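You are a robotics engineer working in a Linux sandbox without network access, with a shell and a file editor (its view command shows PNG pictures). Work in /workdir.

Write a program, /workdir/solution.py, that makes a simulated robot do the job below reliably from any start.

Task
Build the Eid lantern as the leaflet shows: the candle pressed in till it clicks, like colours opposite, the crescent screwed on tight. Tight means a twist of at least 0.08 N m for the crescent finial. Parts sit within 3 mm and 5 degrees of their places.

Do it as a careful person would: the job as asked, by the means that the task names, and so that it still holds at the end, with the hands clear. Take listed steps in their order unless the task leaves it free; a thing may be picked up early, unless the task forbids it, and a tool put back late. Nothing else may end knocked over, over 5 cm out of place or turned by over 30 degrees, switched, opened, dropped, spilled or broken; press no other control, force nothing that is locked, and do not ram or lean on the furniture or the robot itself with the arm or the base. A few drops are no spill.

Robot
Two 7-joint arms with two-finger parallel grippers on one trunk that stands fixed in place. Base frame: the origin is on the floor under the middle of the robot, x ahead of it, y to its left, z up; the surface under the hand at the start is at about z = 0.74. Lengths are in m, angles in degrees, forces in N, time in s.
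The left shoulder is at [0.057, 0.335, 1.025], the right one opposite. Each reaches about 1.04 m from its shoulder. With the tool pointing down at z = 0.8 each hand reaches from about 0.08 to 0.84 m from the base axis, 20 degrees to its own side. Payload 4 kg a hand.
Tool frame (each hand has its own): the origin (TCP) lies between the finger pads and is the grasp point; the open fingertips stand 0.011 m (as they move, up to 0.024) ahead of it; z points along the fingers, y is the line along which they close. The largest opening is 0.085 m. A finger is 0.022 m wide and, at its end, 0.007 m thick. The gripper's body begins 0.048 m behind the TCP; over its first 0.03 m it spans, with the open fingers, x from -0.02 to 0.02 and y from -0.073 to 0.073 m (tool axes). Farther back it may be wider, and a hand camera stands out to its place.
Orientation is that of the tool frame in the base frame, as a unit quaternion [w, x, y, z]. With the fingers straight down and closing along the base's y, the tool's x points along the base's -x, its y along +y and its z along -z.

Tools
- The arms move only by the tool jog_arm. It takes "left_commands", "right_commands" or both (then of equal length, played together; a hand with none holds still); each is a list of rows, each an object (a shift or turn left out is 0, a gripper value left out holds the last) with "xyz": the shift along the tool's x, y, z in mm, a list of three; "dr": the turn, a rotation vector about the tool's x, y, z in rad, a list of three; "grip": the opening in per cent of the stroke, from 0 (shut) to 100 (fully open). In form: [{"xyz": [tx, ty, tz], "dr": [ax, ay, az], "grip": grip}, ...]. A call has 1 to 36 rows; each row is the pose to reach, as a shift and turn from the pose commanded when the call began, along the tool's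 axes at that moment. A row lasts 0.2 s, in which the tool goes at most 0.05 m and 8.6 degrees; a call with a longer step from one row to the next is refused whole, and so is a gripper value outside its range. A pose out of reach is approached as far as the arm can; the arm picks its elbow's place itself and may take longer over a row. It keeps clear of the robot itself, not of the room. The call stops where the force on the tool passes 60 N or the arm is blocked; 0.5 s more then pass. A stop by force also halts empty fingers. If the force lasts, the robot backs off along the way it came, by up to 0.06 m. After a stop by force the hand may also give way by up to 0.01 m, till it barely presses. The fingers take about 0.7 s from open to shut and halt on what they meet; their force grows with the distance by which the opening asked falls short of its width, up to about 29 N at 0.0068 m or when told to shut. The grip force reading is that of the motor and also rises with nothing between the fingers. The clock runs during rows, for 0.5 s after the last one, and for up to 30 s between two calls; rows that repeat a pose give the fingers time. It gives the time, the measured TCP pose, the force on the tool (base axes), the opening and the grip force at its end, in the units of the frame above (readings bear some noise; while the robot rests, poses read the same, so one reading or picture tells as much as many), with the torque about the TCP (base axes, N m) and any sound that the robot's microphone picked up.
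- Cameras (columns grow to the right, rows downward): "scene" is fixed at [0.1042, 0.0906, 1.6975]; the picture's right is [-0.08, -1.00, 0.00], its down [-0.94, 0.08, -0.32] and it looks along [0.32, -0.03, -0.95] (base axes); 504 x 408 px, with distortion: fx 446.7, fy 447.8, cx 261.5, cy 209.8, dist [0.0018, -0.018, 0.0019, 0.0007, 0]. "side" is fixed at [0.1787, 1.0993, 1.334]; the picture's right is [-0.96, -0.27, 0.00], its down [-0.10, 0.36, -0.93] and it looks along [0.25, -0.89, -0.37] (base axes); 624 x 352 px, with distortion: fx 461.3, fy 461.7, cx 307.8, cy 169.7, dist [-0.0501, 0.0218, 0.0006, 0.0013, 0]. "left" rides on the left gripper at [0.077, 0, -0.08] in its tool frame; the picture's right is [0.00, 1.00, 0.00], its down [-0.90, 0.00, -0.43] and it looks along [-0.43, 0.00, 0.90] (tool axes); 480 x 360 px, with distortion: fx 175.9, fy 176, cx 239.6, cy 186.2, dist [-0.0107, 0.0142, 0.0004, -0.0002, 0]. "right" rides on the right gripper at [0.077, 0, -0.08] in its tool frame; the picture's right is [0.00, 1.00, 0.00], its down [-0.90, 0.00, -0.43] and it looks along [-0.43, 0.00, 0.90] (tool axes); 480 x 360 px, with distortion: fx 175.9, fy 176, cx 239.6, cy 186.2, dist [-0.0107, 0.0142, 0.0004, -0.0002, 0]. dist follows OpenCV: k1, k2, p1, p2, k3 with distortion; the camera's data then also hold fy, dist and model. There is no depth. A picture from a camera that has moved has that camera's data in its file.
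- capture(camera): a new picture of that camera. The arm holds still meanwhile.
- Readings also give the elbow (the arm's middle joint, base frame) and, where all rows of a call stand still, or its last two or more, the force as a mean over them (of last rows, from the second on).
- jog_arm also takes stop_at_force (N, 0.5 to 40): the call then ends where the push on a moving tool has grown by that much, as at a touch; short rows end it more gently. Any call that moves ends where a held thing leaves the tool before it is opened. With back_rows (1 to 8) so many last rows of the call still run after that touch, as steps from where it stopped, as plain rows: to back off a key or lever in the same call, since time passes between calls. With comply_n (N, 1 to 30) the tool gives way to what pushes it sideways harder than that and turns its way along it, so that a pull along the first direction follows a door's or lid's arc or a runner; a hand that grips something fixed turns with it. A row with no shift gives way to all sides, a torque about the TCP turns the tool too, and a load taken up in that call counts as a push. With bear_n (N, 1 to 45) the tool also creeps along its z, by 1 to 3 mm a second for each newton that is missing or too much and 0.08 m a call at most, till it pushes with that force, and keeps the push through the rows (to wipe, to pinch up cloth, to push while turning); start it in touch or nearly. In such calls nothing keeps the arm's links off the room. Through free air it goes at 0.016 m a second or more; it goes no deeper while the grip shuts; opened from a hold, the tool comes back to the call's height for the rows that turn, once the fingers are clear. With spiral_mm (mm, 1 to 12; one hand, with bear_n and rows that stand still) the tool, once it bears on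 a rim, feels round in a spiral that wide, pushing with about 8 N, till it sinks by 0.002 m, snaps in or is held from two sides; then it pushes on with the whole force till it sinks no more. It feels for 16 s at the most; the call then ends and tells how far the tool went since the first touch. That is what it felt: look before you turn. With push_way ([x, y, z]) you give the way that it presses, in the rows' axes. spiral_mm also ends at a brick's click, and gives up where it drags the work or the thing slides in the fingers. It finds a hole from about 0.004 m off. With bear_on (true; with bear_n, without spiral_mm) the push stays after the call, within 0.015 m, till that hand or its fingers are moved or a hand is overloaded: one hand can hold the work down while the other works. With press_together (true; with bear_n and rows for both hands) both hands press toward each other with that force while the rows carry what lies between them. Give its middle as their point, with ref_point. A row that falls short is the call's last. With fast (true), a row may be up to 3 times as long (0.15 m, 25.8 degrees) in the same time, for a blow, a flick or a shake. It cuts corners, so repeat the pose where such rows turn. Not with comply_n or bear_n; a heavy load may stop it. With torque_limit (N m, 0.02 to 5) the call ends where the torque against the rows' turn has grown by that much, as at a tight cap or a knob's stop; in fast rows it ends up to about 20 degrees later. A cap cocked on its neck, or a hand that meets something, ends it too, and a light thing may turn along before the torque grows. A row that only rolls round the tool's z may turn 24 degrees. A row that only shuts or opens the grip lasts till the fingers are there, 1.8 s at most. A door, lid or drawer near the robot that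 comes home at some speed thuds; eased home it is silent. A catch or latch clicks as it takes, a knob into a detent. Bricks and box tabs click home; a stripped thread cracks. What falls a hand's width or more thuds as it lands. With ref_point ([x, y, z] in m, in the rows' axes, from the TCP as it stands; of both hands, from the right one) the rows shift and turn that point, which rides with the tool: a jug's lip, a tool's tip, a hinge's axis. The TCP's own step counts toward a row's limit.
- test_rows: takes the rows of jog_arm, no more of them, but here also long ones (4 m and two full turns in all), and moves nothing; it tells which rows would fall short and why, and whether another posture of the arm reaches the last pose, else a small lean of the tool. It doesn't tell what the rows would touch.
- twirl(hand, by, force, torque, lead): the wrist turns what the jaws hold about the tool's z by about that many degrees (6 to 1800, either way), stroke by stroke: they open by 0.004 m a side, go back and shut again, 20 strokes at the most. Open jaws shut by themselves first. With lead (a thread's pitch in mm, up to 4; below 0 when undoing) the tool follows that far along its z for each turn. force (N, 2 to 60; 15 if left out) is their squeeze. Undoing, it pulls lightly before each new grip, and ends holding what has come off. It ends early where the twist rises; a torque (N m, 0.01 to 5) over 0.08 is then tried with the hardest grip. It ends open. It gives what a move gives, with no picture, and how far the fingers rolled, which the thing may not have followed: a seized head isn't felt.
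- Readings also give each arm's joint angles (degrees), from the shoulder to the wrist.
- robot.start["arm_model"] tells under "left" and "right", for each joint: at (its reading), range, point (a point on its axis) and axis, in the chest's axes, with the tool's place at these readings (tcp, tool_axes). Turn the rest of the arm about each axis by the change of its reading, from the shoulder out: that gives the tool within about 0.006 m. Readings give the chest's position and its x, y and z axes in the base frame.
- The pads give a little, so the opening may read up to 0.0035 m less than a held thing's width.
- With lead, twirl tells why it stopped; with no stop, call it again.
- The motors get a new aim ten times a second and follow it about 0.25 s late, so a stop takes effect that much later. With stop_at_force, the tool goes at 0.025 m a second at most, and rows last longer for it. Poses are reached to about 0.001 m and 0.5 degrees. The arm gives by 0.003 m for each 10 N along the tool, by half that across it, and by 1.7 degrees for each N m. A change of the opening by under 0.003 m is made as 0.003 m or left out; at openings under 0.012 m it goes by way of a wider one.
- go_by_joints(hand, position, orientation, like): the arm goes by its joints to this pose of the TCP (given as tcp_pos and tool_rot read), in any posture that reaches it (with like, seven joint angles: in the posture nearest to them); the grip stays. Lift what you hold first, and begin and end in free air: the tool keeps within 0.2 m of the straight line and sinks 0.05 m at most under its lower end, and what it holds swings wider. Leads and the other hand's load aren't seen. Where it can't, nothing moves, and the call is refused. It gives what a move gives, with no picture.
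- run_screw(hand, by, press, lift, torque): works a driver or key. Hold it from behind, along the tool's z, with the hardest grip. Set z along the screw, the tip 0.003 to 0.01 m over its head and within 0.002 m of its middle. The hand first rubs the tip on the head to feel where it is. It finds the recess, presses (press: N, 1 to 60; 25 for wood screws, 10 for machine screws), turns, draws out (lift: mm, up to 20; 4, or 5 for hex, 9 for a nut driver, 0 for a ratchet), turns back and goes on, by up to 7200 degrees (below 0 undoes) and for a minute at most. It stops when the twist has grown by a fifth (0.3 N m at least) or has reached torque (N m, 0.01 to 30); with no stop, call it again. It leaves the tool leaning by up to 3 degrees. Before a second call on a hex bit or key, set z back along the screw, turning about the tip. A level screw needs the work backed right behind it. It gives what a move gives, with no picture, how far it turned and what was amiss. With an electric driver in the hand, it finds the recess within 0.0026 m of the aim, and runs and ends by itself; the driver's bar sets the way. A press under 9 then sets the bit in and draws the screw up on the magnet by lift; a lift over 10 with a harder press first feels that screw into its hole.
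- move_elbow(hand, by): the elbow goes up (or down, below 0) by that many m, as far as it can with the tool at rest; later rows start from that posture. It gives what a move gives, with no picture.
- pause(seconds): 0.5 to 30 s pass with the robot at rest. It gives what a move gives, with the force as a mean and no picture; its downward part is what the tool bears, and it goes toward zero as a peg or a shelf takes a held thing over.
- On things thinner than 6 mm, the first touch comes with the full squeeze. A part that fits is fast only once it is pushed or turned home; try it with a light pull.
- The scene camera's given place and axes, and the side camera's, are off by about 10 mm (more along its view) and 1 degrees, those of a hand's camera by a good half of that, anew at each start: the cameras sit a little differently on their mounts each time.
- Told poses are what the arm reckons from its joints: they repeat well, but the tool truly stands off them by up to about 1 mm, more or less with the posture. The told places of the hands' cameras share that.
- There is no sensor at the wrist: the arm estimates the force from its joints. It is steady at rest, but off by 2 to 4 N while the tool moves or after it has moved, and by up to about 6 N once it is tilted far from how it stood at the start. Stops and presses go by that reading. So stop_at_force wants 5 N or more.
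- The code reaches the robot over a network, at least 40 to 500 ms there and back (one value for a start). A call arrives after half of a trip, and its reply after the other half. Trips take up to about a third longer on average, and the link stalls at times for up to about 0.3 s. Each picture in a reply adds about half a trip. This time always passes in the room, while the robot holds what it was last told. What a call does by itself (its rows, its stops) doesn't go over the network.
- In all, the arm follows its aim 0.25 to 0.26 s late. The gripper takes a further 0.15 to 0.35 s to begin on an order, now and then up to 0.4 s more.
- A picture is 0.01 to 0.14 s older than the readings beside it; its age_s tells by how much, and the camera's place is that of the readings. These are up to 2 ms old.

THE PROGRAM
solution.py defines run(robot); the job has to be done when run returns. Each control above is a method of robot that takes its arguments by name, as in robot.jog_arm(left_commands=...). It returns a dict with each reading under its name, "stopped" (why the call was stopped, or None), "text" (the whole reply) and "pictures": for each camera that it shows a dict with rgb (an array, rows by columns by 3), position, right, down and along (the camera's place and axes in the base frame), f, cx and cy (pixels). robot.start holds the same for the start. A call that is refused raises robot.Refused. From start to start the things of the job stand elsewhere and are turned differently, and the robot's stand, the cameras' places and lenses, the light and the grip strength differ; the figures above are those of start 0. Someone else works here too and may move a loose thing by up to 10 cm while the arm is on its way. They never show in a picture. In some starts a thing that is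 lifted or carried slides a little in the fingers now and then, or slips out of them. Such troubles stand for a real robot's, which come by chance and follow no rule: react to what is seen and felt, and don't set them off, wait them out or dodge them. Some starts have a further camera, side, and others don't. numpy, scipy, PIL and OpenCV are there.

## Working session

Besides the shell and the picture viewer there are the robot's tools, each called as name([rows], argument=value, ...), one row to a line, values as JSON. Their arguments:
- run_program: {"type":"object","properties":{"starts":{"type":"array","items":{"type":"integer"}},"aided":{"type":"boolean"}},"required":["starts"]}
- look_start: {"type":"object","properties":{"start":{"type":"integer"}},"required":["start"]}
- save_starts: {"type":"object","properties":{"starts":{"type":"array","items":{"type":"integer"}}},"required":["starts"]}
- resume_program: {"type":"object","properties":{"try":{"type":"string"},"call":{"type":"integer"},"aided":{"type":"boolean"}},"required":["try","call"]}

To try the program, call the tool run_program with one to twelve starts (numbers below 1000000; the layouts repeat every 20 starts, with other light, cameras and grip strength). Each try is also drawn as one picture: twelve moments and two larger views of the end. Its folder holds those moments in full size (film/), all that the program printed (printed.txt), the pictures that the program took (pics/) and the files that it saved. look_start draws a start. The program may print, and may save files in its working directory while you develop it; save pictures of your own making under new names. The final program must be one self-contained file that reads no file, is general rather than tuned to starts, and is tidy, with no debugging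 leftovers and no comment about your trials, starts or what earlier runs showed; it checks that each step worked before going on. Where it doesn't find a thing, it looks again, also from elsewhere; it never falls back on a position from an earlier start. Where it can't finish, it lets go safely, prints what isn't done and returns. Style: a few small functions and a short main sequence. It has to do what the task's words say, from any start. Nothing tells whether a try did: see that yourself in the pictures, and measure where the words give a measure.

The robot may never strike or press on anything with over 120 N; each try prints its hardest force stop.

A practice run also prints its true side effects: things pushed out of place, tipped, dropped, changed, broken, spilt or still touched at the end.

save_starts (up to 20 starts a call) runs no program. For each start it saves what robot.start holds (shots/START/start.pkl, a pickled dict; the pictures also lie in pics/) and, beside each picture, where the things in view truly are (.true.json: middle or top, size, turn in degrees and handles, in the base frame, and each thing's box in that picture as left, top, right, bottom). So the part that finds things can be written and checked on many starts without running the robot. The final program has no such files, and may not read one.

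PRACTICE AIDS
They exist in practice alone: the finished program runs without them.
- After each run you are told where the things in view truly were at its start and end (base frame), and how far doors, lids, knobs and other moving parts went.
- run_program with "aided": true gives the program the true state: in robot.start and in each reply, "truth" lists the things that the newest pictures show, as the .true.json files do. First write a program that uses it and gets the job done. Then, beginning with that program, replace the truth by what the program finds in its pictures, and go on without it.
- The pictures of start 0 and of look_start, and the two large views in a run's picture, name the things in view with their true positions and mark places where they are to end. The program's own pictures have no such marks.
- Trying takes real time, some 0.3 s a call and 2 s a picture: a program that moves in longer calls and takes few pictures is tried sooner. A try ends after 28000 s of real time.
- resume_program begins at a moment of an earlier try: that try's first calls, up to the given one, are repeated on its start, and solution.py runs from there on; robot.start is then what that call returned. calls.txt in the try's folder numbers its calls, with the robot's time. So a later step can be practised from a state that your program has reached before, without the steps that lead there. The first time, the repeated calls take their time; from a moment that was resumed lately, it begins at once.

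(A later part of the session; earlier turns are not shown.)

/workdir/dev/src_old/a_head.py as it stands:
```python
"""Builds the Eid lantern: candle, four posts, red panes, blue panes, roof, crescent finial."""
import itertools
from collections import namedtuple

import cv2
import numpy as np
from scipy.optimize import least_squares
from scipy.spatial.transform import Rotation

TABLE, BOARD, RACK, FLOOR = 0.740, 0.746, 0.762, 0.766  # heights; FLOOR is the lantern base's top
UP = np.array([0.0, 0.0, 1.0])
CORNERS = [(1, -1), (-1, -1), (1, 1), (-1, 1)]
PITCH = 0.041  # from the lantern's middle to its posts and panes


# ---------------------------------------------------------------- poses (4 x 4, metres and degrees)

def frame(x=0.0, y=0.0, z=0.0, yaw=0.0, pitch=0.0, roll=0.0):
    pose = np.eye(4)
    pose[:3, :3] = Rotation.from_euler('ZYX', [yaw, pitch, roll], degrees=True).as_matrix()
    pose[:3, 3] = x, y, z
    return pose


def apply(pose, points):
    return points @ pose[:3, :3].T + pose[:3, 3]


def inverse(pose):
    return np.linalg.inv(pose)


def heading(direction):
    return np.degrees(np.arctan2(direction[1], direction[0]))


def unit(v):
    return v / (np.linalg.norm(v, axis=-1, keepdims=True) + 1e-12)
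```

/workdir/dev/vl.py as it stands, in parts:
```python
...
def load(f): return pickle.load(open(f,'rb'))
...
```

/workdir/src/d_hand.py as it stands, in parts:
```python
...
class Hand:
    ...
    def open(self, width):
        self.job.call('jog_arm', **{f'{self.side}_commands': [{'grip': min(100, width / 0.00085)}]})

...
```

```bash
cd /workdir; sed -n '/DROPPED/,$p' runs/020_start0/log.txt | cut -c1-170 | head -22; echo; sed -n '/DROPPED/,$p' runs/020_start1/log.txt | grep -v -E "tilted|base now" | cut -c1-190 | head -110
```

```text
 126 #26 DROPPED post [9.1 134.2 949.4 90.2 -0.1 -0.1] 
 126 #26 MISS dropped for practice 
 132 #28 inspect post -0.0178 [4.9 207.5 762.0 0.6 0.0 0.0]  TRUE [5.0 270.0 812.0] y-90.0 t0
 137 #29 survey 0 post 0.307 [10.9 145.2 773.2 138.7 -0.3 100.0] 
 160 #30 survey 1 post 0.447 [28.2 -200.5 754.0 91.8 0.0 90.0] 
 176 #31 survey 2 post 0.312 [-22.4 142.6 770.0 70.9 0.0 90.0] 
 193 #32 survey 3 post 0.223 [55.6 173.5 754.2 -55.1 -0.2 80.0] 
 210 #33 survey 4 post 0.206 [109.1 -280.0 771.2 -136.9 -0.0 100.0] 
 225 #34 survey 5 post 0.335 [-147.4 145.9 772.3 -173.6 1.0 100.0] 
 245 #35 survey 6 post 0.282 [59.6 -45.3 754.0 -179.8 0.0 90.0] 
 268 #37 tilted 0.409 [81.8 -276.5 759.0 -179.5 17.8 91.7] 
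 268 #37 inspect post 0.349 [81.8 -276.5 759.0 -179.5 17.8 91.7]  TRUE [9.0 135.0 810.0] y-90.0 t0
 268 #37 MISS there is no way to grip the post 
 275 #39 tilted 0.184 [80.1 -305.6 755.5 -179.9 -0.9 87.3] 
 275 #39 inspect post 0.3 [80.3 -306.3 754.0 -179.9 0.0 90.0]  TRUE [9.0 135.0 810.0] y-90.0 t0
 275 #39 MISS there is no way to grip the post 
 283 #41 tilted 0.339 [79.2 -306.3 756.3 -179.7 0.1 90.6] 
 283 #41 inspect post 0.336 [79.1 -298.7 754.0 -179.7 0.0 90.0]  TRUE [9.0 135.0 810.0] y-90.0 t0
 283 #41 MISS there is no way to grip the post 
 290 #43 tilted 0.204 [84.1 -304.1 755.5 171.6 25.2 71.1] 
 290 #43 inspect post 0.243 [81.0 -304.4 753.6 179.9 -0.0 80.0]  TRUE [9.0 135.0 810.0] y-90.0 t0
 299 #44 survey 0 post 0.548 [57.5 -419.2 747.8 -171.6 -0.5 80.0] 

 130 #26 DROPPED post [10.6 207.7 950.0 90.1 0.1 -0.1] 
 130 #26 MISS dropped for practice 
 136 #28 inspect post 0.00839 [1.0 204.6 762.0 0.2 0.0 0.0]  TRUE [5.0 270.0 812.0] y-90.0 t0
 141 #29 survey 0 post 0.367 [-13.5 204.8 772.1 -92.3 0.4 100.0] 
 160 #30 survey 1 post 0.273 [15.1 -199.8 770.0 91.3 0.0 90.0] 
 195 #31 survey 2 post 0.572 [-15.8 205.4 754.0 -89.2 0.1 80.0] 
 213 #33 inspect post 0.488 [-13.2 205.2 770.5 -89.5 -3.1 95.2]  TRUE [-62.0 205.0 765.0] y-90.0 t96
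 213 #33 plan post left 7.87 [-0.0 0.2 0.8 0.7 -5.2 -3.1] [-0.0 0.1 1.0 90.1 45.0 -0.0] True 
 228 #34 at grip 0.615 [0.7 -0.0 -0.7 0.0 -0.5 0.0] 
 230 #34 gripped 0.0161 [0.0 0.6 -0.9 0.0 0.0 0.0] 
 235 #35 hold 0.707 0.515 [-0.2 0.4 0.4 -0.0 0.0 0.0]  TRUE [-38.0 98.0 986.0] y-1.0 t45
 235 #35 held out 0.507 [-0.0 1.0 -0.4 -0.0 0.0 0.1]  TRUE [-38.0 98.0 986.0] y-1.0 t45
 235 #35 plan post right 14.7 [-0.0 0.1 1.0 -89.9 44.7 0.3] [0.0 -0.0 0.9 -90.0 0.0 0.0] True 
 243 #36 at grip 0.371 [0.8 -0.0 0.0 0.0 -0.0 0.0] 
 244 #36 gripped 0.0163 [-0.0 -0.4 -0.1 0.0 0.0 0.0] 
 252 #37 hold 0.627 0.407 [0.3 -0.0 1.5 0.0 0.0 -0.0]  TRUE [41.0 -42.0 854.0] y-1.0 t0
 254 #37 lower 18 [0.1 0.5 17.6 0.0 -0.1 -0.1] False False [0.0 0.8 0.5]  TRUE [41.0 -41.0 832.0] y0.0 t0
 256 #37 lower 9 [0.2 0.5 9.3 0.0 -0.1 -0.1] False False [-0.3 -0.3 0.5]  TRUE [41.0 -41.0 823.0] y0.0 t0
 259 #37 lower -15 [-0.1 0.1 2.5 0.0 0.1 -0.1] True False [-0.7 0.9 1.5]  TRUE [41.0 -42.0 816.0] y0.0 t0
 260 #37 FITTED post 
 270 #39 inspect post 0.511 [74.6 205.3 762.0 -0.0 0.0 0.0]  TRUE [75.0 205.0 812.0] y-90.0 t0
 270 #39 plan post left 15 [0.1 0.2 0.9 90.0 0.0 0.0] [-0.0 -0.0 0.9 90.1 0.0 0.0] True 
 278 #40 at grip 0.539 [0.0 -0.3 0.0 0.0 0.0 0.0] 
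 280 #40 gripped 0.0161 [-0.0 -0.1 0.1 0.0 0.0 0.0] 
 284 #40 DROPPED post [74.4 204.2 950.5 90.0 0.0 0.2] 
 284 #40 MISS dropped for practice 
 291 #42 inspect post 0.517 [74.8 205.2 762.0 0.0 0.0 0.0]  TRUE [75.0 205.0 812.0] y-89.0 t0
 291 #42 plan post left 15 [0.1 0.2 0.9 90.0 0.0 0.0] [-0.0 -0.0 0.9 90.1 0.0 0.0] True 
 299 #43 at grip 0.549 [-0.1 -0.2 0.0 0.3 0.0 0.0] 
 301 #43 gripped 0.0161 [-0.0 -0.2 0.1 0.0 0.0 0.0] 
 304 #44 hold 0.704 0.385 [-0.0 -0.0 1.0 0.0 0.0 0.0]  TRUE [-42.0 -41.0 857.0] y-90.0 t1
 305 #44 lower 18 [0.8 1.0 18.5 0.3 -0.1 -0.4] False False [-0.1 0.3 -0.3]  TRUE [-41.0 -39.0 834.0] y-90.0 t1
 308 #44 lower 9 [0.5 -0.4 8.7 0.3 -0.2 -0.4] False False [-0.4 0.3 -1.5]  TRUE [-41.0 -40.0 824.0] y-90.0 t1
 311 #44 lower -15 [-0.2 -0.1 1.0 0.3 -0.1 -0.4] True False [-0.6 -0.3 0.1]  TRUE [-42.0 -40.0 816.0] y-90.0 t0
 312 #44 FITTED post 
 317 #46 inspect post 0.501 [4.4 270.0 762.0 0.0 0.0 0.0]  TRUE [5.0 270.0 812.0] y-90.0 t0
 317 #46 plan post left 15 [0.0 0.3 0.9 90.0 0.0 0.0] [0.0 0.0 0.9 89.6 0.0 0.0] True 
 323 #47 at grip 0.547 [0.1 0.4 0.0 0.1 0.0 0.0] 
 324 #47 gripped 0.0161 [0.0 1.1 0.5 0.0 0.0 0.0] 
 328 #47 DROPPED post [5.7 267.4 950.0 89.7 0.2 -0.1] 
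 328 #47 MISS dropped for practice 
 334 #49 inspect post 0.547 [4.0 269.9 762.0 0.1 0.0 0.0]  TRUE [4.0 270.0 812.0] y-90.0 t0
 334 #49 plan post left 15 [0.0 0.3 0.9 90.1 0.0 0.0] [0.0 0.0 0.9 89.6 0.0 0.0] True 
 341 #50 at grip 0.533 [-0.2 0.0 0.0 -0.1 0.0 0.0] 
 342 #50 gripped 0.0161 [0.0 0.8 0.1 0.0 0.0 0.0] 
 345 #51 hold 0.659 0.435 [-0.0 -0.0 -0.5 0.0 0.0 0.0]  TRUE [41.0 39.0 854.0] y-91.0 t0
 347 #51 lower 18 [0.3 0.9 18.0 -0.4 0.2 0.1] False False [-0.3 -0.2 -0.3]  TRUE [41.0 41.0 834.0] y-91.0 t0
 349 #51 lower 9 [0.1 0.0 9.3 -0.4 0.4 0.2] False False [-1.0 0.8 1.2]  TRUE [41.0 40.0 826.0] y-91.0 t0
 352 #51 lower -15 [0.5 0.2 -0.2 -0.4 0.2 0.1] True False [-1.2 1.2 0.4]  TRUE [41.0 40.0 816.0] y-91.0 t0
 353 #51 FITTED post 
 358 #53 inspect post 0.518 [74.4 270.5 762.0 0.0 0.0 0.0]  TRUE [74.0 270.0 812.0] y-90.0 t0
 358 #53 plan post left 15 [0.1 0.3 0.9 90.0 0.0 0.0] [-0.0 0.0 0.9 89.8 0.0 0.0] True 
 365 #54 at grip 0.522 [-0.3 -0.4 0.0 -0.1 0.0 0.0] 
 366 #54 gripped 0.0161 [-0.0 -0.4 -0.0 0.0 0.0 0.0] 
 370 #54 DROPPED post [76.7 265.9 950.2 89.9 -0.1 -0.1] 
 370 #54 MISS dropped for practice 
 378 #56 inspect post 0.0399 [74.3 272.8 762.0 -0.0 0.0 0.0]  TRUE [183.0 261.0 748.0] y-32.0 t90
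 384 #57 survey 0 post 0.198 [105.2 -222.1 754.4 -128.3 -0.2 80.0] 
 400 #58 survey 1 post 0.391 [104.7 -132.9 748.2 101.3 -0.1 80.0] 
 431 #59 survey 2 post 0.21 [139.4 219.5 764.0 140.9 0.0 90.0] 
 445 #60 survey 3 post 0.265 [140.1 212.7 764.0 141.2 0.0 90.0] 
 460 #61 survey 4 post 0.128 [107.1 -275.4 748.0 44.3 0.0 90.0] 
 484 #62 survey 5 post 0.271 [89.4 -329.8 770.0 -180.0 0.0 90.0] 
 516 #63 survey 6 post 0.248 [2.3 -211.3 770.0 174.2 0.0 90.0] 
 516 #63 MISS the post is not to be found 
 530 #64 survey 0 post 0.355 [136.7 -307.1 766.6 9.5 -0.4 100.0] 
 548 #65 survey 1 post 0.407 [111.8 -131.9 748.1 103.1 0.4 80.0] 
 583 #66 survey 2 post 0.215 [158.0 245.0 764.9 132.9 0.0 100.0] 
 599 #67 survey 3 post 0.244 [153.7 227.9 766.1 139.5 -0.3 100.0] 
 617 #68 survey 4 post 0.264 [-43.4 -50.4 754.2 89.2 -0.1 80.0] 
 651 #69 survey 5 post 0.302 [90.5 -205.4 770.0 -179.7 0.0 90.0] 
 690 #70 survey 6 post 0.192 [60.0 -42.2 754.3 -178.8 0.2 80.0] 
 710 #72 inspect post 0.159 [161.9 -154.9 767.5 168.5 -0.1 100.0]  TRUE [40.0 -41.0 816.0] y-1.0 t0
 710 #72 MISS the post is not to be found 
 719 #74 inspect post 0.134 [184.5 -41.6 748.0 -11.2 0.0 90.0]  TRUE [40.0 -41.0 816.0] y-1.0 t0
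 729 #75 survey 0 post 0.569 [43.5 -301.0 770.0 8.4 -0.3 100.0] 
 761 #76 survey 1 post 0.36 [109.4 -131.8 748.3 99.9 -0.4 80.0] 
 792 #77 survey 2 post 0.245 [201.0 296.7 764.0 -38.2 0.0 90.0] 
 808 #79 inspect post 0.0464 [98.2 -331.3 770.0 -90.3 0.0 90.0]  TRUE [40.0 -41.0 816.0] y-1.0 t0
 808 #79 MISS the post is not to be found 
 816 #81 inspect post 0.0441 [98.0 -330.3 771.9 -88.1 -0.3 100.0]  TRUE [40.0 -41.0 816.0] y-1.0 t0
 824 #82 survey 0 post 0.613 [41.1 -310.2 767.6 9.7 -0.5 100.0] 
 852 #83 survey 1 post 0.206 [114.0 -130.8 748.2 98.8 -0.6 80.0] 
 885 #84 survey 2 post 0.239 [202.7 295.7 764.0 -40.2 0.0 90.0] 
 904 #86 inspect post 0.0309 [98.3 -330.0 769.0 -89.2 18.5 91.6]  TRUE [40.0 -41.0 816.0] y-1.0 t0
 904 #86 MISS the post is not to be found 
 912 #88 inspect post 0.0356 [97.3 -332.4 770.0 -89.8 0.0 90.0]  TRUE [40.0 -41.0 816.0] y-1.0 t0
 919 #89 survey 0 post 0.556 [69.2 -424.3 746.8 -154.5 0.1 80.0] 
 951 #90 survey 1 post 0.281 [91.9 -137.0 764.0 105.5 0.0 90.0] 
 984 #91 survey 2 post 0.224 [202.8 296.7 764.0 -39.1 0.0 90.0] 
1005 #93 inspect post 0.0411 [97.7 -354.9 764.0 -90.4 -0.0 90.0]  TRUE [40.0 -41.0 816.0] y-1.0 t0
1005 #93 MISS the post is not to be found 
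1013 #95 inspect post 0.0549 [78.3 -346.2 748.6 -84.4 -0.1 80.0]  TRUE [40.0 -41.0 816.0] y-1.0 t0
1024 #96 survey 0 post 0.606 [45.0 -292.5 764.0 5.8 -0.0 90.0] 
1056 #97 survey 1 post 0.288 [203.4 -115.8 764.0 -79.9 0.0 90.0] 
1087 #98 survey 2 post 0.205 [216.4 298.0 748.0 -38.7 0.0 90.0] 
1105 #100 inspect post 0.0849 [107.3 -328.7 770.0 -91.2 0.0 90.0]  TRUE [40.0 -41.0 816.0] y-1.0 t0
1105 #100 MISS the post is not to be found 
1112 #102 inspect post 0.0994 [104.5 -325.5 771.8 -86.4 0.4 100.0]  TRUE [40.0 -41.0 816.0] y-1.0 t0
1120 #103 survey 0 post 0.594 [56.6 -314.0 748.0 5.9 0.0 90.0] 
1152 #104 survey 1 post 0.402 [106.1 -133.9 748.2 103.4 0.2 80.0] 
1183 #105 survey 2 post 0.207 [219.4 301.3 748.0 -38.8 0.0 90.0] 
1200 #107 inspect post 0.0436 [10.0 -303.5 764.0 12.8 0.0 90.0]  TRUE [40.0 -41.0 816.0] y-1.0 t0
1200 #107 MISS the post is not to be found 
1210 #109 inspect post 0.0606 [68.6 -280.4 773.7 -1.2 0.4 100.0]  TRUE [40.0 -41.0 816.0] y-1.0 t0
1220 #110 survey 0 post 0.234 [43.0 -367.4 765.7 25.5 -0.1 100.0] 
1252 #111 survey 1 post 0.351 [103.9 -133.6 748.3 104.6 -0.4 80.0] 
1280 #112 survey 2 post 0.207 [220.3 302.4 748.0 -39.2 0.0 90.0] 
1293 #113 survey 3 post 0.244 [144.0 217.1 764.0 141.3 0.0 90.0] 
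1306 #114 survey 4 post 0.229 [-44.3 -49.5 754.5 88.7 -0.2 80.0] 
```

```bash
cd /workdir && cat dev/vl.py; python3 - <<'E'
import pickle,numpy as np,cv2
ims=[]
for r,n in (('020_start0',31),('020_start0',32),('020_start1',31),('020_start1',59),('020_start1',60),('020_start1',82)):
    d=pickle.load(open(f'runs/{r}/v{n:03d}.pkl','rb')); ims.append(cv2.resize(d['pic']['rgb'],None,fx=1.3,fy=1.3,interpolation=cv2.INTER_CUBIC))
cv2.imwrite('v/m.png',np.vstack([np.hstack(ims[:3]),np.hstack(ims[3:])])[...,::-1])
print([t for t in d['truth'] if 'post' in t['name']][:1])
E
```

```text
import glob,pickle,sys,time
exec(''.join(open(f'/workdir/src/{n}.py').read() for n in ('a_head','b_shapes','c_vision')))
np.set_printoptions(suppress=True,precision=2,linewidth=200)
def load(f): return pickle.load(open(f,'rb'))
def truth(d,name,p=None):
    t=[t for t in d['last']['truth'] if name in t['name']]
    if p is not None and t: t=[min(t,key=lambda t:np.linalg.norm(np.array(t['centre'])-p))]
    return t[0] if t else None
def tcp(d,side=None):
    side=side or d['cam']; T=np.eye(4); T[:3,3]=d['last'][side+'_tcp_pos']; T[:3,:3]=Rotation.from_quat(d['last'][side+'_tool_rot'],scalar_first=True).as_matrix(); return T
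def six(T): return np.r_[T[:3,3]*1000,Rotation.from_matrix(T[:3,:3]).as_euler('ZYX',degrees=True)]
def overlay(view,shape,pose,size=330,text='',pad=6,dots=True):
    p,a,act=view.outline(shape,pose); u,v,ins=view.pixels(p)
    cu,cv_=(u.min()+u.max())/2,(v.min()+v.max())/2; h=max(np.ptp(u),np.ptp(v))/2+pad; s=size/2/h
    M=np.array([[-s,0,size/2+s*cu],[0,-s,size/2+s*cv_]])
    im=cv2.warpAffine(np.ascontiguousarray(view.lens['rgb'][:,:,::-1]),M,(size,size),flags=cv2.INTER_CUBIC)
    if dots:
        for x,y in zip(u[act>0],v[act>0]): cv2.circle(im,(int(round(size/2+s*(cu-x))),int(round(size/2+s*(cv_-y)))),1,(255,0,255),-1)
    cv2.putText(im,text,(3,12),0,0.42,(0,255,255),1); return im
def sheet(ims,cols,out):
    ims=list(ims)
    while len(ims)%cols: ims.append(np.zeros_like(ims[0]))
    cv2.imwrite(out,np.vstack([np.hstack(ims[i:i+cols]) for i in range(0,len(ims),cols)]))
def local(shape,view,pose,span,step,reach=3):
    g=np.arange(-span,span+1e-6,step); P=np.repeat(pose[None],len(g)**2,0)
    P[:,:2,3]+=np.array(list(itertools.product(g,g))); return P[view.match(shape,P,0.002).argmax()]
[{'name': 'corner post', 'centre': [0.458, -0.052, 0.816], 'size': [0.016, 0.016, 0.128], 'yaw': -91.0, 'tilt': 0, 'foot_top_z': [0.752, 0.88]}]
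```

View /workdir/v/m.png

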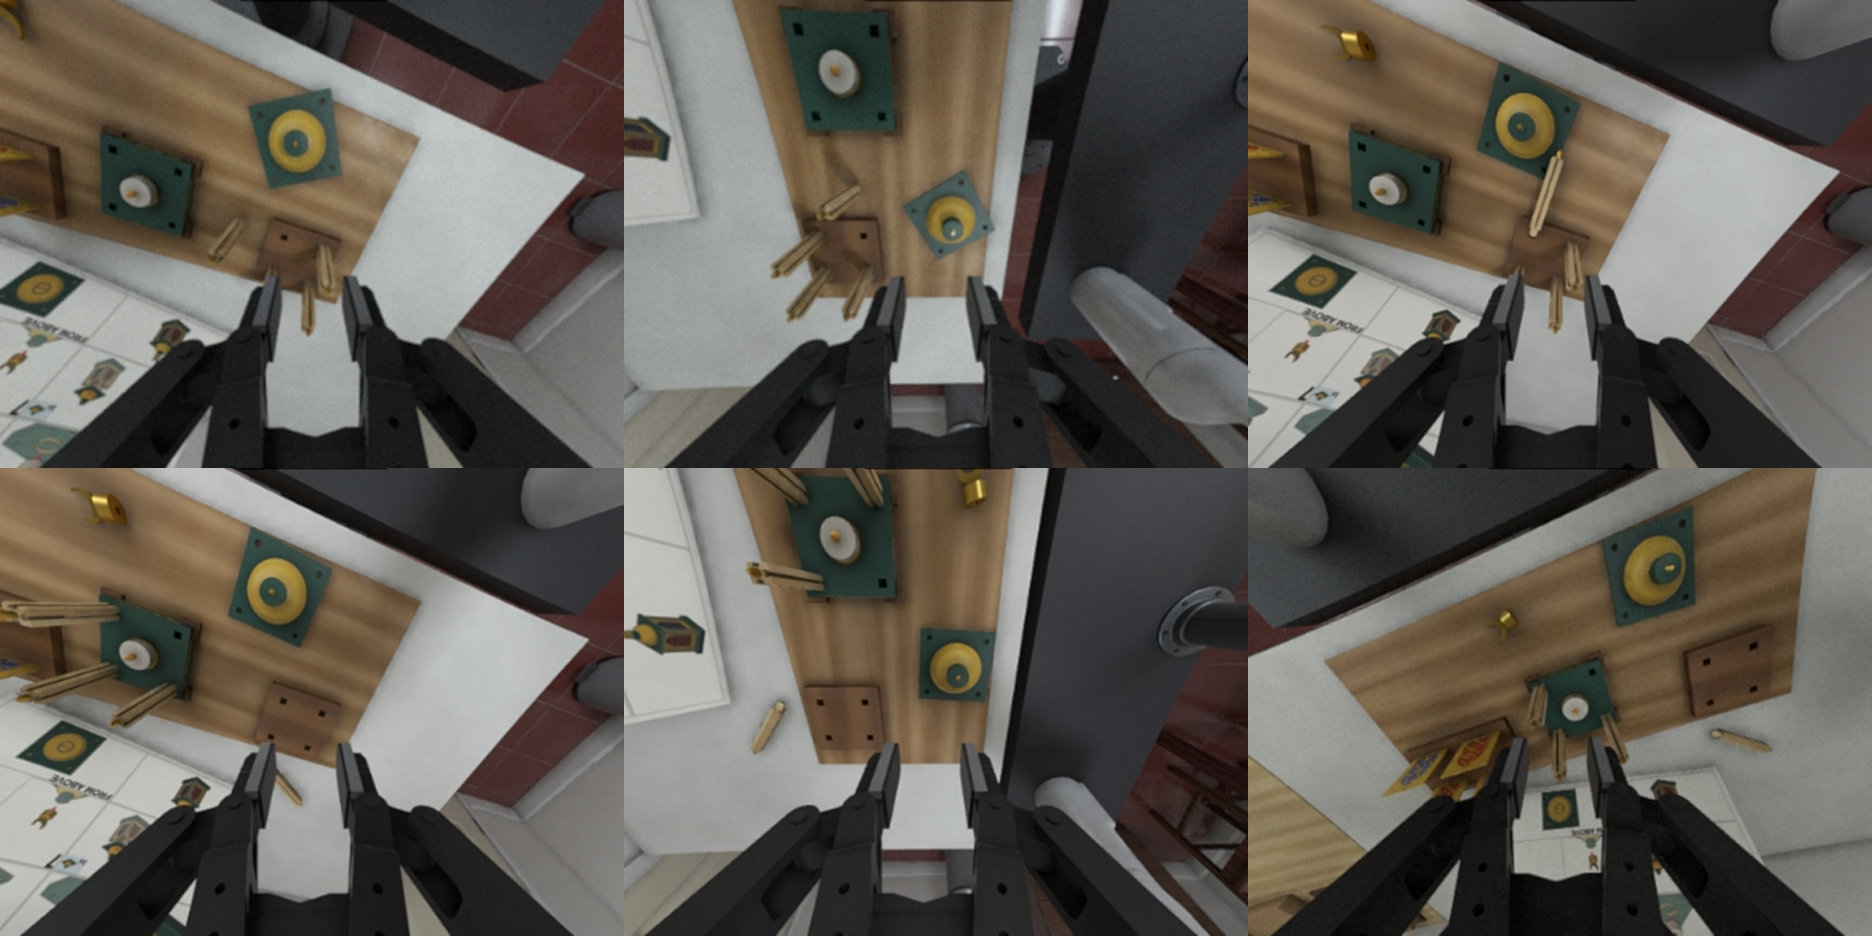

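```bash
cd /workdir && wc -l src/*.py && cat src/a_head.py src/b_shapes.py
```

```text
   93 src/a_head.py
  131 src/b_shapes.py
  154 src/c_vision.py
  147 src/d_hand.py
  156 src/e_find.py
  285 src/f_task.py
  966 total
"""Builds the Eid lantern: candle, four posts, red panes, blue panes, roof, crescent finial.

Poses are 4 x 4 matrices in the bench frame: its origin lies on the floor under the lantern's base
and its x points away from the robot. Poses are in metres and degrees, the sizes of things in mm.
"""
import itertools
from dataclasses import dataclass, replace

import cv2
import numpy as np
from scipy.optimize import least_squares
from scipy.spatial.transform import Rotation

TABLE, BOARD, RACK, FLOOR, EAVES = 0.740, 0.746, 0.762, 0.766, 0.870  # FLOOR is the top of the lantern's base
UP = np.array([0.0, 0.0, 1.0])
CORNERS = [(1, -1), (-1, -1), (1, 1), (-1, 1)]


class Stuck(Exception):
    """The job cannot go on."""


class Missed(Stuck):
    """An attempt failed; another one may succeed."""


# ---------------------------------------------------------------- poses and boxes

def frame(x=0.0, y=0.0, z=0.0, yaw=0.0, pitch=0.0, roll=0.0):
    pose = np.eye(4)
    pose[:3, :3] = Rotation.from_euler('ZYX', [yaw, pitch, roll], degrees=True).as_matrix()
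    pose[:3, 3] = x, y, z
    return pose


def apply(pose, points):
    return points @ pose[:3, :3].T + pose[:3, 3]


def inverse(pose):
    return np.linalg.inv(pose)


def unit(v):
    return v / (np.linalg.norm(v, axis=-1, keepdims=True) + 1e-12)


def raised(pose, by):
    return frame(z=by) @ pose


def backed(pose, by):
    """A hand's pose drawn back as nearly upward as the part between its fingers allows."""
    return frame(*by * unit(UP - pose[2, 1] * pose[:3, 1])) @ pose


def lean(pose):
    return np.degrees(np.arccos(np.clip(pose[2, 2], -1, 1)))


def distance(one, other):
    return np.linalg.norm(one[:3, 3] - other[:3, 3])


def turns(step, end=360):
    return np.array([frame(yaw=yaw) for yaw in np.arange(0, end, step)])


def box(width, depth, z0, z1, x=0.0, y=0.0):
    """A box, as the map that takes the cube from -1 to 1 onto it."""
    size = np.diag([width / 2000, depth / 2000, (z1 - z0) / 2000, 1])
    return (frame(x / 1000, y / 1000, (z0 + z1) / 2000) @ size)[None]


def gap(boxes, others):
    """The least distance between two sets of boxes; below 0 where they overlap."""
    one, other = np.broadcast_arrays(boxes.reshape(-1, 1, 4, 4), others)
    sides = np.concatenate([one[..., :3, :3], other[..., :3, :3]], -1).swapaxes(-1, -2)
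    across = np.cross(sides[..., :3, None, :], sides[..., None, 3:, :]).reshape(*sides.shape[:2], 9, 3)
    axes = unit(np.concatenate([sides, across + 1e-9], -2))
    apart = abs(axes @ (one - other)[..., :3, 3:])[..., 0] - abs(axes @ sides.swapaxes(-1, -2)).sum(-1)
    return apart.max(-1).min()


def hidden(eye, points, boxes):
    """Per point: whether one of the boxes stands between the eye and it."""
    into = inverse(boxes)
    start, ray = (into @ np.r_[eye, 1])[:, None, :3], (points - eye) @ into[:, :3, :3].swapaxes(1, 2) + 1e-9
    low, high = (-1 - start) / ray, (1 - start) / ray
    enter, leave = np.minimum(low, high).max(-1), np.maximum(low, high).min(-1)
    return ((0 < enter) & (enter < np.minimum(leave, 0.985))).any(0)


# ---------------------------------------------------------------- what the parts look like
# A shape is a table of edge samples: point, tangent, the normals of the two faces that meet
# there, and the colour that is stronger inside the edge than outside.

GREEN, NOT_GREEN, GOLD, WARM, WHITE, DARK, RED, BLUE, STRAW, SHADE = range(10)


def rectangle(w, h, x=0.0, y=0.0):
    return np.array([(-w, -h), (w, -h), (w, h), (-w, h)]) / 2 + (x, y)


def arc(r, x=0.0, y=0.0, start=0, end=345, count=24):
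    a = np.radians(np.linspace(start, end, count))
    return np.c_[x + r * np.cos(a), y + r * np.sin(a)]


def prism(outline, z0, z1, colour, place=np.eye(4), gap=4.0):
    """Edges of an anticlockwise outline drawn out from z0 to z1; a flat mark if the two are equal."""
    corners = np.c_[outline, np.zeros(len(outline))]
    sides = np.roll(corners, -1, 0) - corners
    normals = np.cross(unit(sides), UP)
    rows = []
    for k, (corner, side, normal) in enumerate(zip(corners, sides, normals)):
        count = max(1, round(np.linalg.norm(side) / gap))
        for p in corner + np.outer((np.arange(count) + 0.5) / count, side):
            rows.append([p + z1 * UP, unit(side), UP, normal if z1 > z0 else 0.02 * normal - UP])
            if z1 > z0:
                rows.append([p + z0 * UP, unit(side), -UP, normal])
        rows += [[corner + z * UP, UP, normals[k - 1], normal] for z in np.arange(z0 + gap / 2, z1 - 1, gap)]
    rows = np.array(rows) @ place[:3, :3].T
    rows[:, 0] = rows[:, 0] / 1000 + place[:3, 3]
    return np.c_[rows.reshape(-1, 12), np.full(len(rows), colour)].astype(np.float32)


UPRIGHT = frame(roll=90)
HOLES = np.vstack([prism(rectangle(10, 10, 41 * i, 41 * j), 0, 0, DARK, gap=2.5) for i, j in CORNERS])
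PLINTH = np.vstack([HOLES, prism(rectangle(112, 112), -20, 0, GREEN, gap=7)])
BASE = np.vstack([PLINTH, prism(arc(21.5), 6, 6, WARM), prism(arc(19), 6, 6, GREEN)])
CANDLE = np.vstack([prism(arc(18.8), 0, 19.5, WHITE), prism(arc(18.8), 19.5, 19.5, WHITE),
                    prism(arc(4, end=330, count=12), 22.6, 32.8, WARM, gap=2)])
ROOF = np.vstack([prism(rectangle(108, 108), 0, 4.5, GREEN, gap=6), prism(arc(38.4), 15, 15, WARM),
                  prism(arc(14.5), 34, 56, GREEN),
                  *[prism(arc(3.75, 41 * i, 41 * j, 0, 315, 8), 4.5, 4.5, NOT_GREEN) for i, j in CORNERS]])
CRESCENT = np.vstack([arc(13.8, 0, 30.8, 145, 395, 15), arc(11.3, 0, 37.7, 346, 194, 9)])
FINIAL = np.vstack([prism(arc(12.4), 0, 14.8, GOLD, gap=3), prism(CRESCENT, -1.6, 1.6, GOLD, UPRIGHT)])
PIN = np.vstack([prism(arc(3, end=315, count=8), 104, 110, GOLD, gap=2), prism(arc(1.6, end=270, count=4), 114, 114, GOLD)])
POST = np.vstack([PIN, prism(rectangle(16, 16), -1.5, 104, STRAW), prism(rectangle(9.4, 9.4), -14, -2, STRAW),
                  *[prism(rectangle(3.6, 92, y=50), 8, 8, SHADE, turn @ UPRIGHT, gap=4) for turn in turns(90)]])
ARCH = np.vstack([arc(32, -8, 62, 0, 75.5, 6), arc(32, 8, 62, 119.6, 180, 5), [(-24, 12), (24, 12)]])
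PANES = {colour: np.vstack([prism(rectangle(72, 102, y=51), -1.5, 1.5, GOLD, UPRIGHT),
                            *[prism(ARCH, 1.5, 1.5, colour, turn @ UPRIGHT) for turn in turns(180)]])
         for colour in (RED, BLUE)}


# ---------------------------------------------------------------- the kit and its jig

@dataclass(eq=False)
class Part:
    name: str
    shape: np.ndarray
    boxes: np.ndarray
    telltale: tuple           # a colour, and a point at which the part shows it
    rests: list               # the ways it can stand or lie loose, each turned all round
    alike: np.ndarray         # turns about its axis that make no difference in its seat
    grips: list               # poses of the hand on it, each with the width between the fingers
    depth: float              # how far it goes into its seat
    push: float               # the force that seats it, in N
    sure: float               # the match above which two views surely show it
    marks: np.ndarray = None  # edges that show the holding hand how far it has slid
    righting: list = ()       # grips by which it can be turned upright when it lies
    shifting: list = ()       # further grips by which it can then at least be moved
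    pose: np.ndarray = None   # where it was last seen


def grips(width, place, step, pitches=(0,), past=0.0):
    """Grips with the fingertips at a place on a part, or so far past it, turned all round its z."""
    tip = frame(z=fingertip(width) - past)
    return [(place @ turn @ frame(pitch=pitch) @ tip, width) for turn in turns(step) for pitch in pitches]


def fingertip(opening):
    """How far the fingertips stand ahead of the TCP."""
    return 0.0245 - 0.0135 * (opening / 0.085) ** 2.2


def side_grips(width, heights, pasts, step=360, pitches=(0,), yaw=90):
    """Grips from above on a lying part, with the camera toward its top."""
    return [grip for z in heights for past in pasts
            for grip in grips(width, frame(z=z, roll=-90) @ frame(yaw=yaw), step, pitches, past)]


def fallen(thickness, height, props):
    """The ways a part can lie: each with its middle raised by so much and its top tilted up by so many degrees."""
    return [turns(6) @ frame(z=thickness / 2 + lift, roll=90 - tilt) @ frame(z=-height / 2) for lift, tilt in props]


def kit():
    """The candle, a post, a pane, the roof and the finial."""
    leans, props = (0, -15, 15), [(0, 0), (0.016, 0), (0.009, 10), (0.009, -10)]
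    candle = Part('candle', CANDLE, box(36, 36, 0, 24), (WARM, (0, 0, 0.027)), [turns(360)], turns(30),
                  grips(0.0376, frame(z=0.0097), 15, leans), 0.006, 25, 0.45, CANDLE)
    post = Part('post', POST, np.vstack([box(16, 16, 0, 104), box(6, 6, -14, 114)]), (STRAW, (0.005, 0.008, 0.05)),
                fallen(0.016, 0.1, props), turns(90), grips(0.016, frame(z=0.0675), 90, leans), 0.014, 15, 0.25, PIN,
                side_grips(0.016, (0.04, 0.02), (0.005,)), side_grips(0.016, (0.05, 0.02, 0.085), (0.005,), 180, (0, -25, 25)))
    pane = Part('pane', PANES[RED], box(72, 3, 0, 102), None,
                fallen(0.003, 0.102, [*props, (0.035, 42)]), turns(180), grips(0.003, frame(z=0.07), 180, leans), 0.104, 8, 0.25, None,
                side_grips(0.072, (0.045, 0.035, 0.02), (0.002,)), side_grips(0.072, (0.05, 0.035, 0.02, 0.07, 0.088), (0.002,), 180, (0, -25, 25)))
    roof = Part('roof', ROOF, np.vstack([box(108, 108, 0, 5), box(70, 70, 0, 28), box(28, 28, 0, 56), box(6, 6, 0, 65)]),
                (GOLD, (0.028, 0, 0.02)), [turns(7.5, 90)], turns(90), grips(0.030, frame(z=0.0405), 15, leans), 0.010, 12, 0.4, ROOF)
    finial = Part('finial', FINIAL, box(26, 26, 0, 38), (GOLD, (0, 0, 0.007)),
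                  [fallen(0.026, 0.03, [(0, 0)])[0][::2], turns(15, 180)], turns(30), grips(0.026, frame(z=0.0025), 180), 0.0053, 6, 0.4, FINIAL,
                  grips(0.026, frame(z=0.014, yaw=90), 180, (62, 70), 0.006),
                  side_grips(0.026, (0.009,), (0.006, 0.0035), 180, (0, -25, 25)) + side_grips(0.037, (0.019,), (0.005, 0.0025), 180, (0, -25, 25), 0))
    return candle, post, pane, roof, finial


POST_RACK = [frame(x, y, RACK) for y in (0.205, 0.27) for x in (0.005, 0.075)]
PANE_RACK = [frame(x, y, BOARD, 90) for y in (-0.17, -0.27) for x in (0.005, 0.075)]
GROUND = np.vstack([box(1200, 1600, 700, 740, 300), box(310, 680, 700, 746, -40), box(124, 124, 700, 758),
                    box(112, 112, 700, 766), box(43, 43, 700, 772),
                    box(110, 105, 700, 762, 40, 237.5), box(110, 200, 700, 762, 40, -220)])
KEEP_OUT = np.vstack([box(400, 800, 700, 1010, 385), box(1000, 400, 700, 900, 0, 720), box(1000, 400, 700, 900, 0, -720)])
CUSHION = box(1200, 1600, 700, 812)  # as high as a loose part, wherever one may have been put


def spots(x, y, half_x, half_y, step=0.004):
    """Points of the board and the table, in a rectangle about x and y."""
    grid = np.mgrid[x - half_x:x + half_x:step, y - half_y:y + half_y:step].reshape(2, -1).T
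    return np.c_[grid, np.where((abs(grid - (-0.04, 0)) < (0.155, 0.34)).all(1), BOARD, TABLE)]
```

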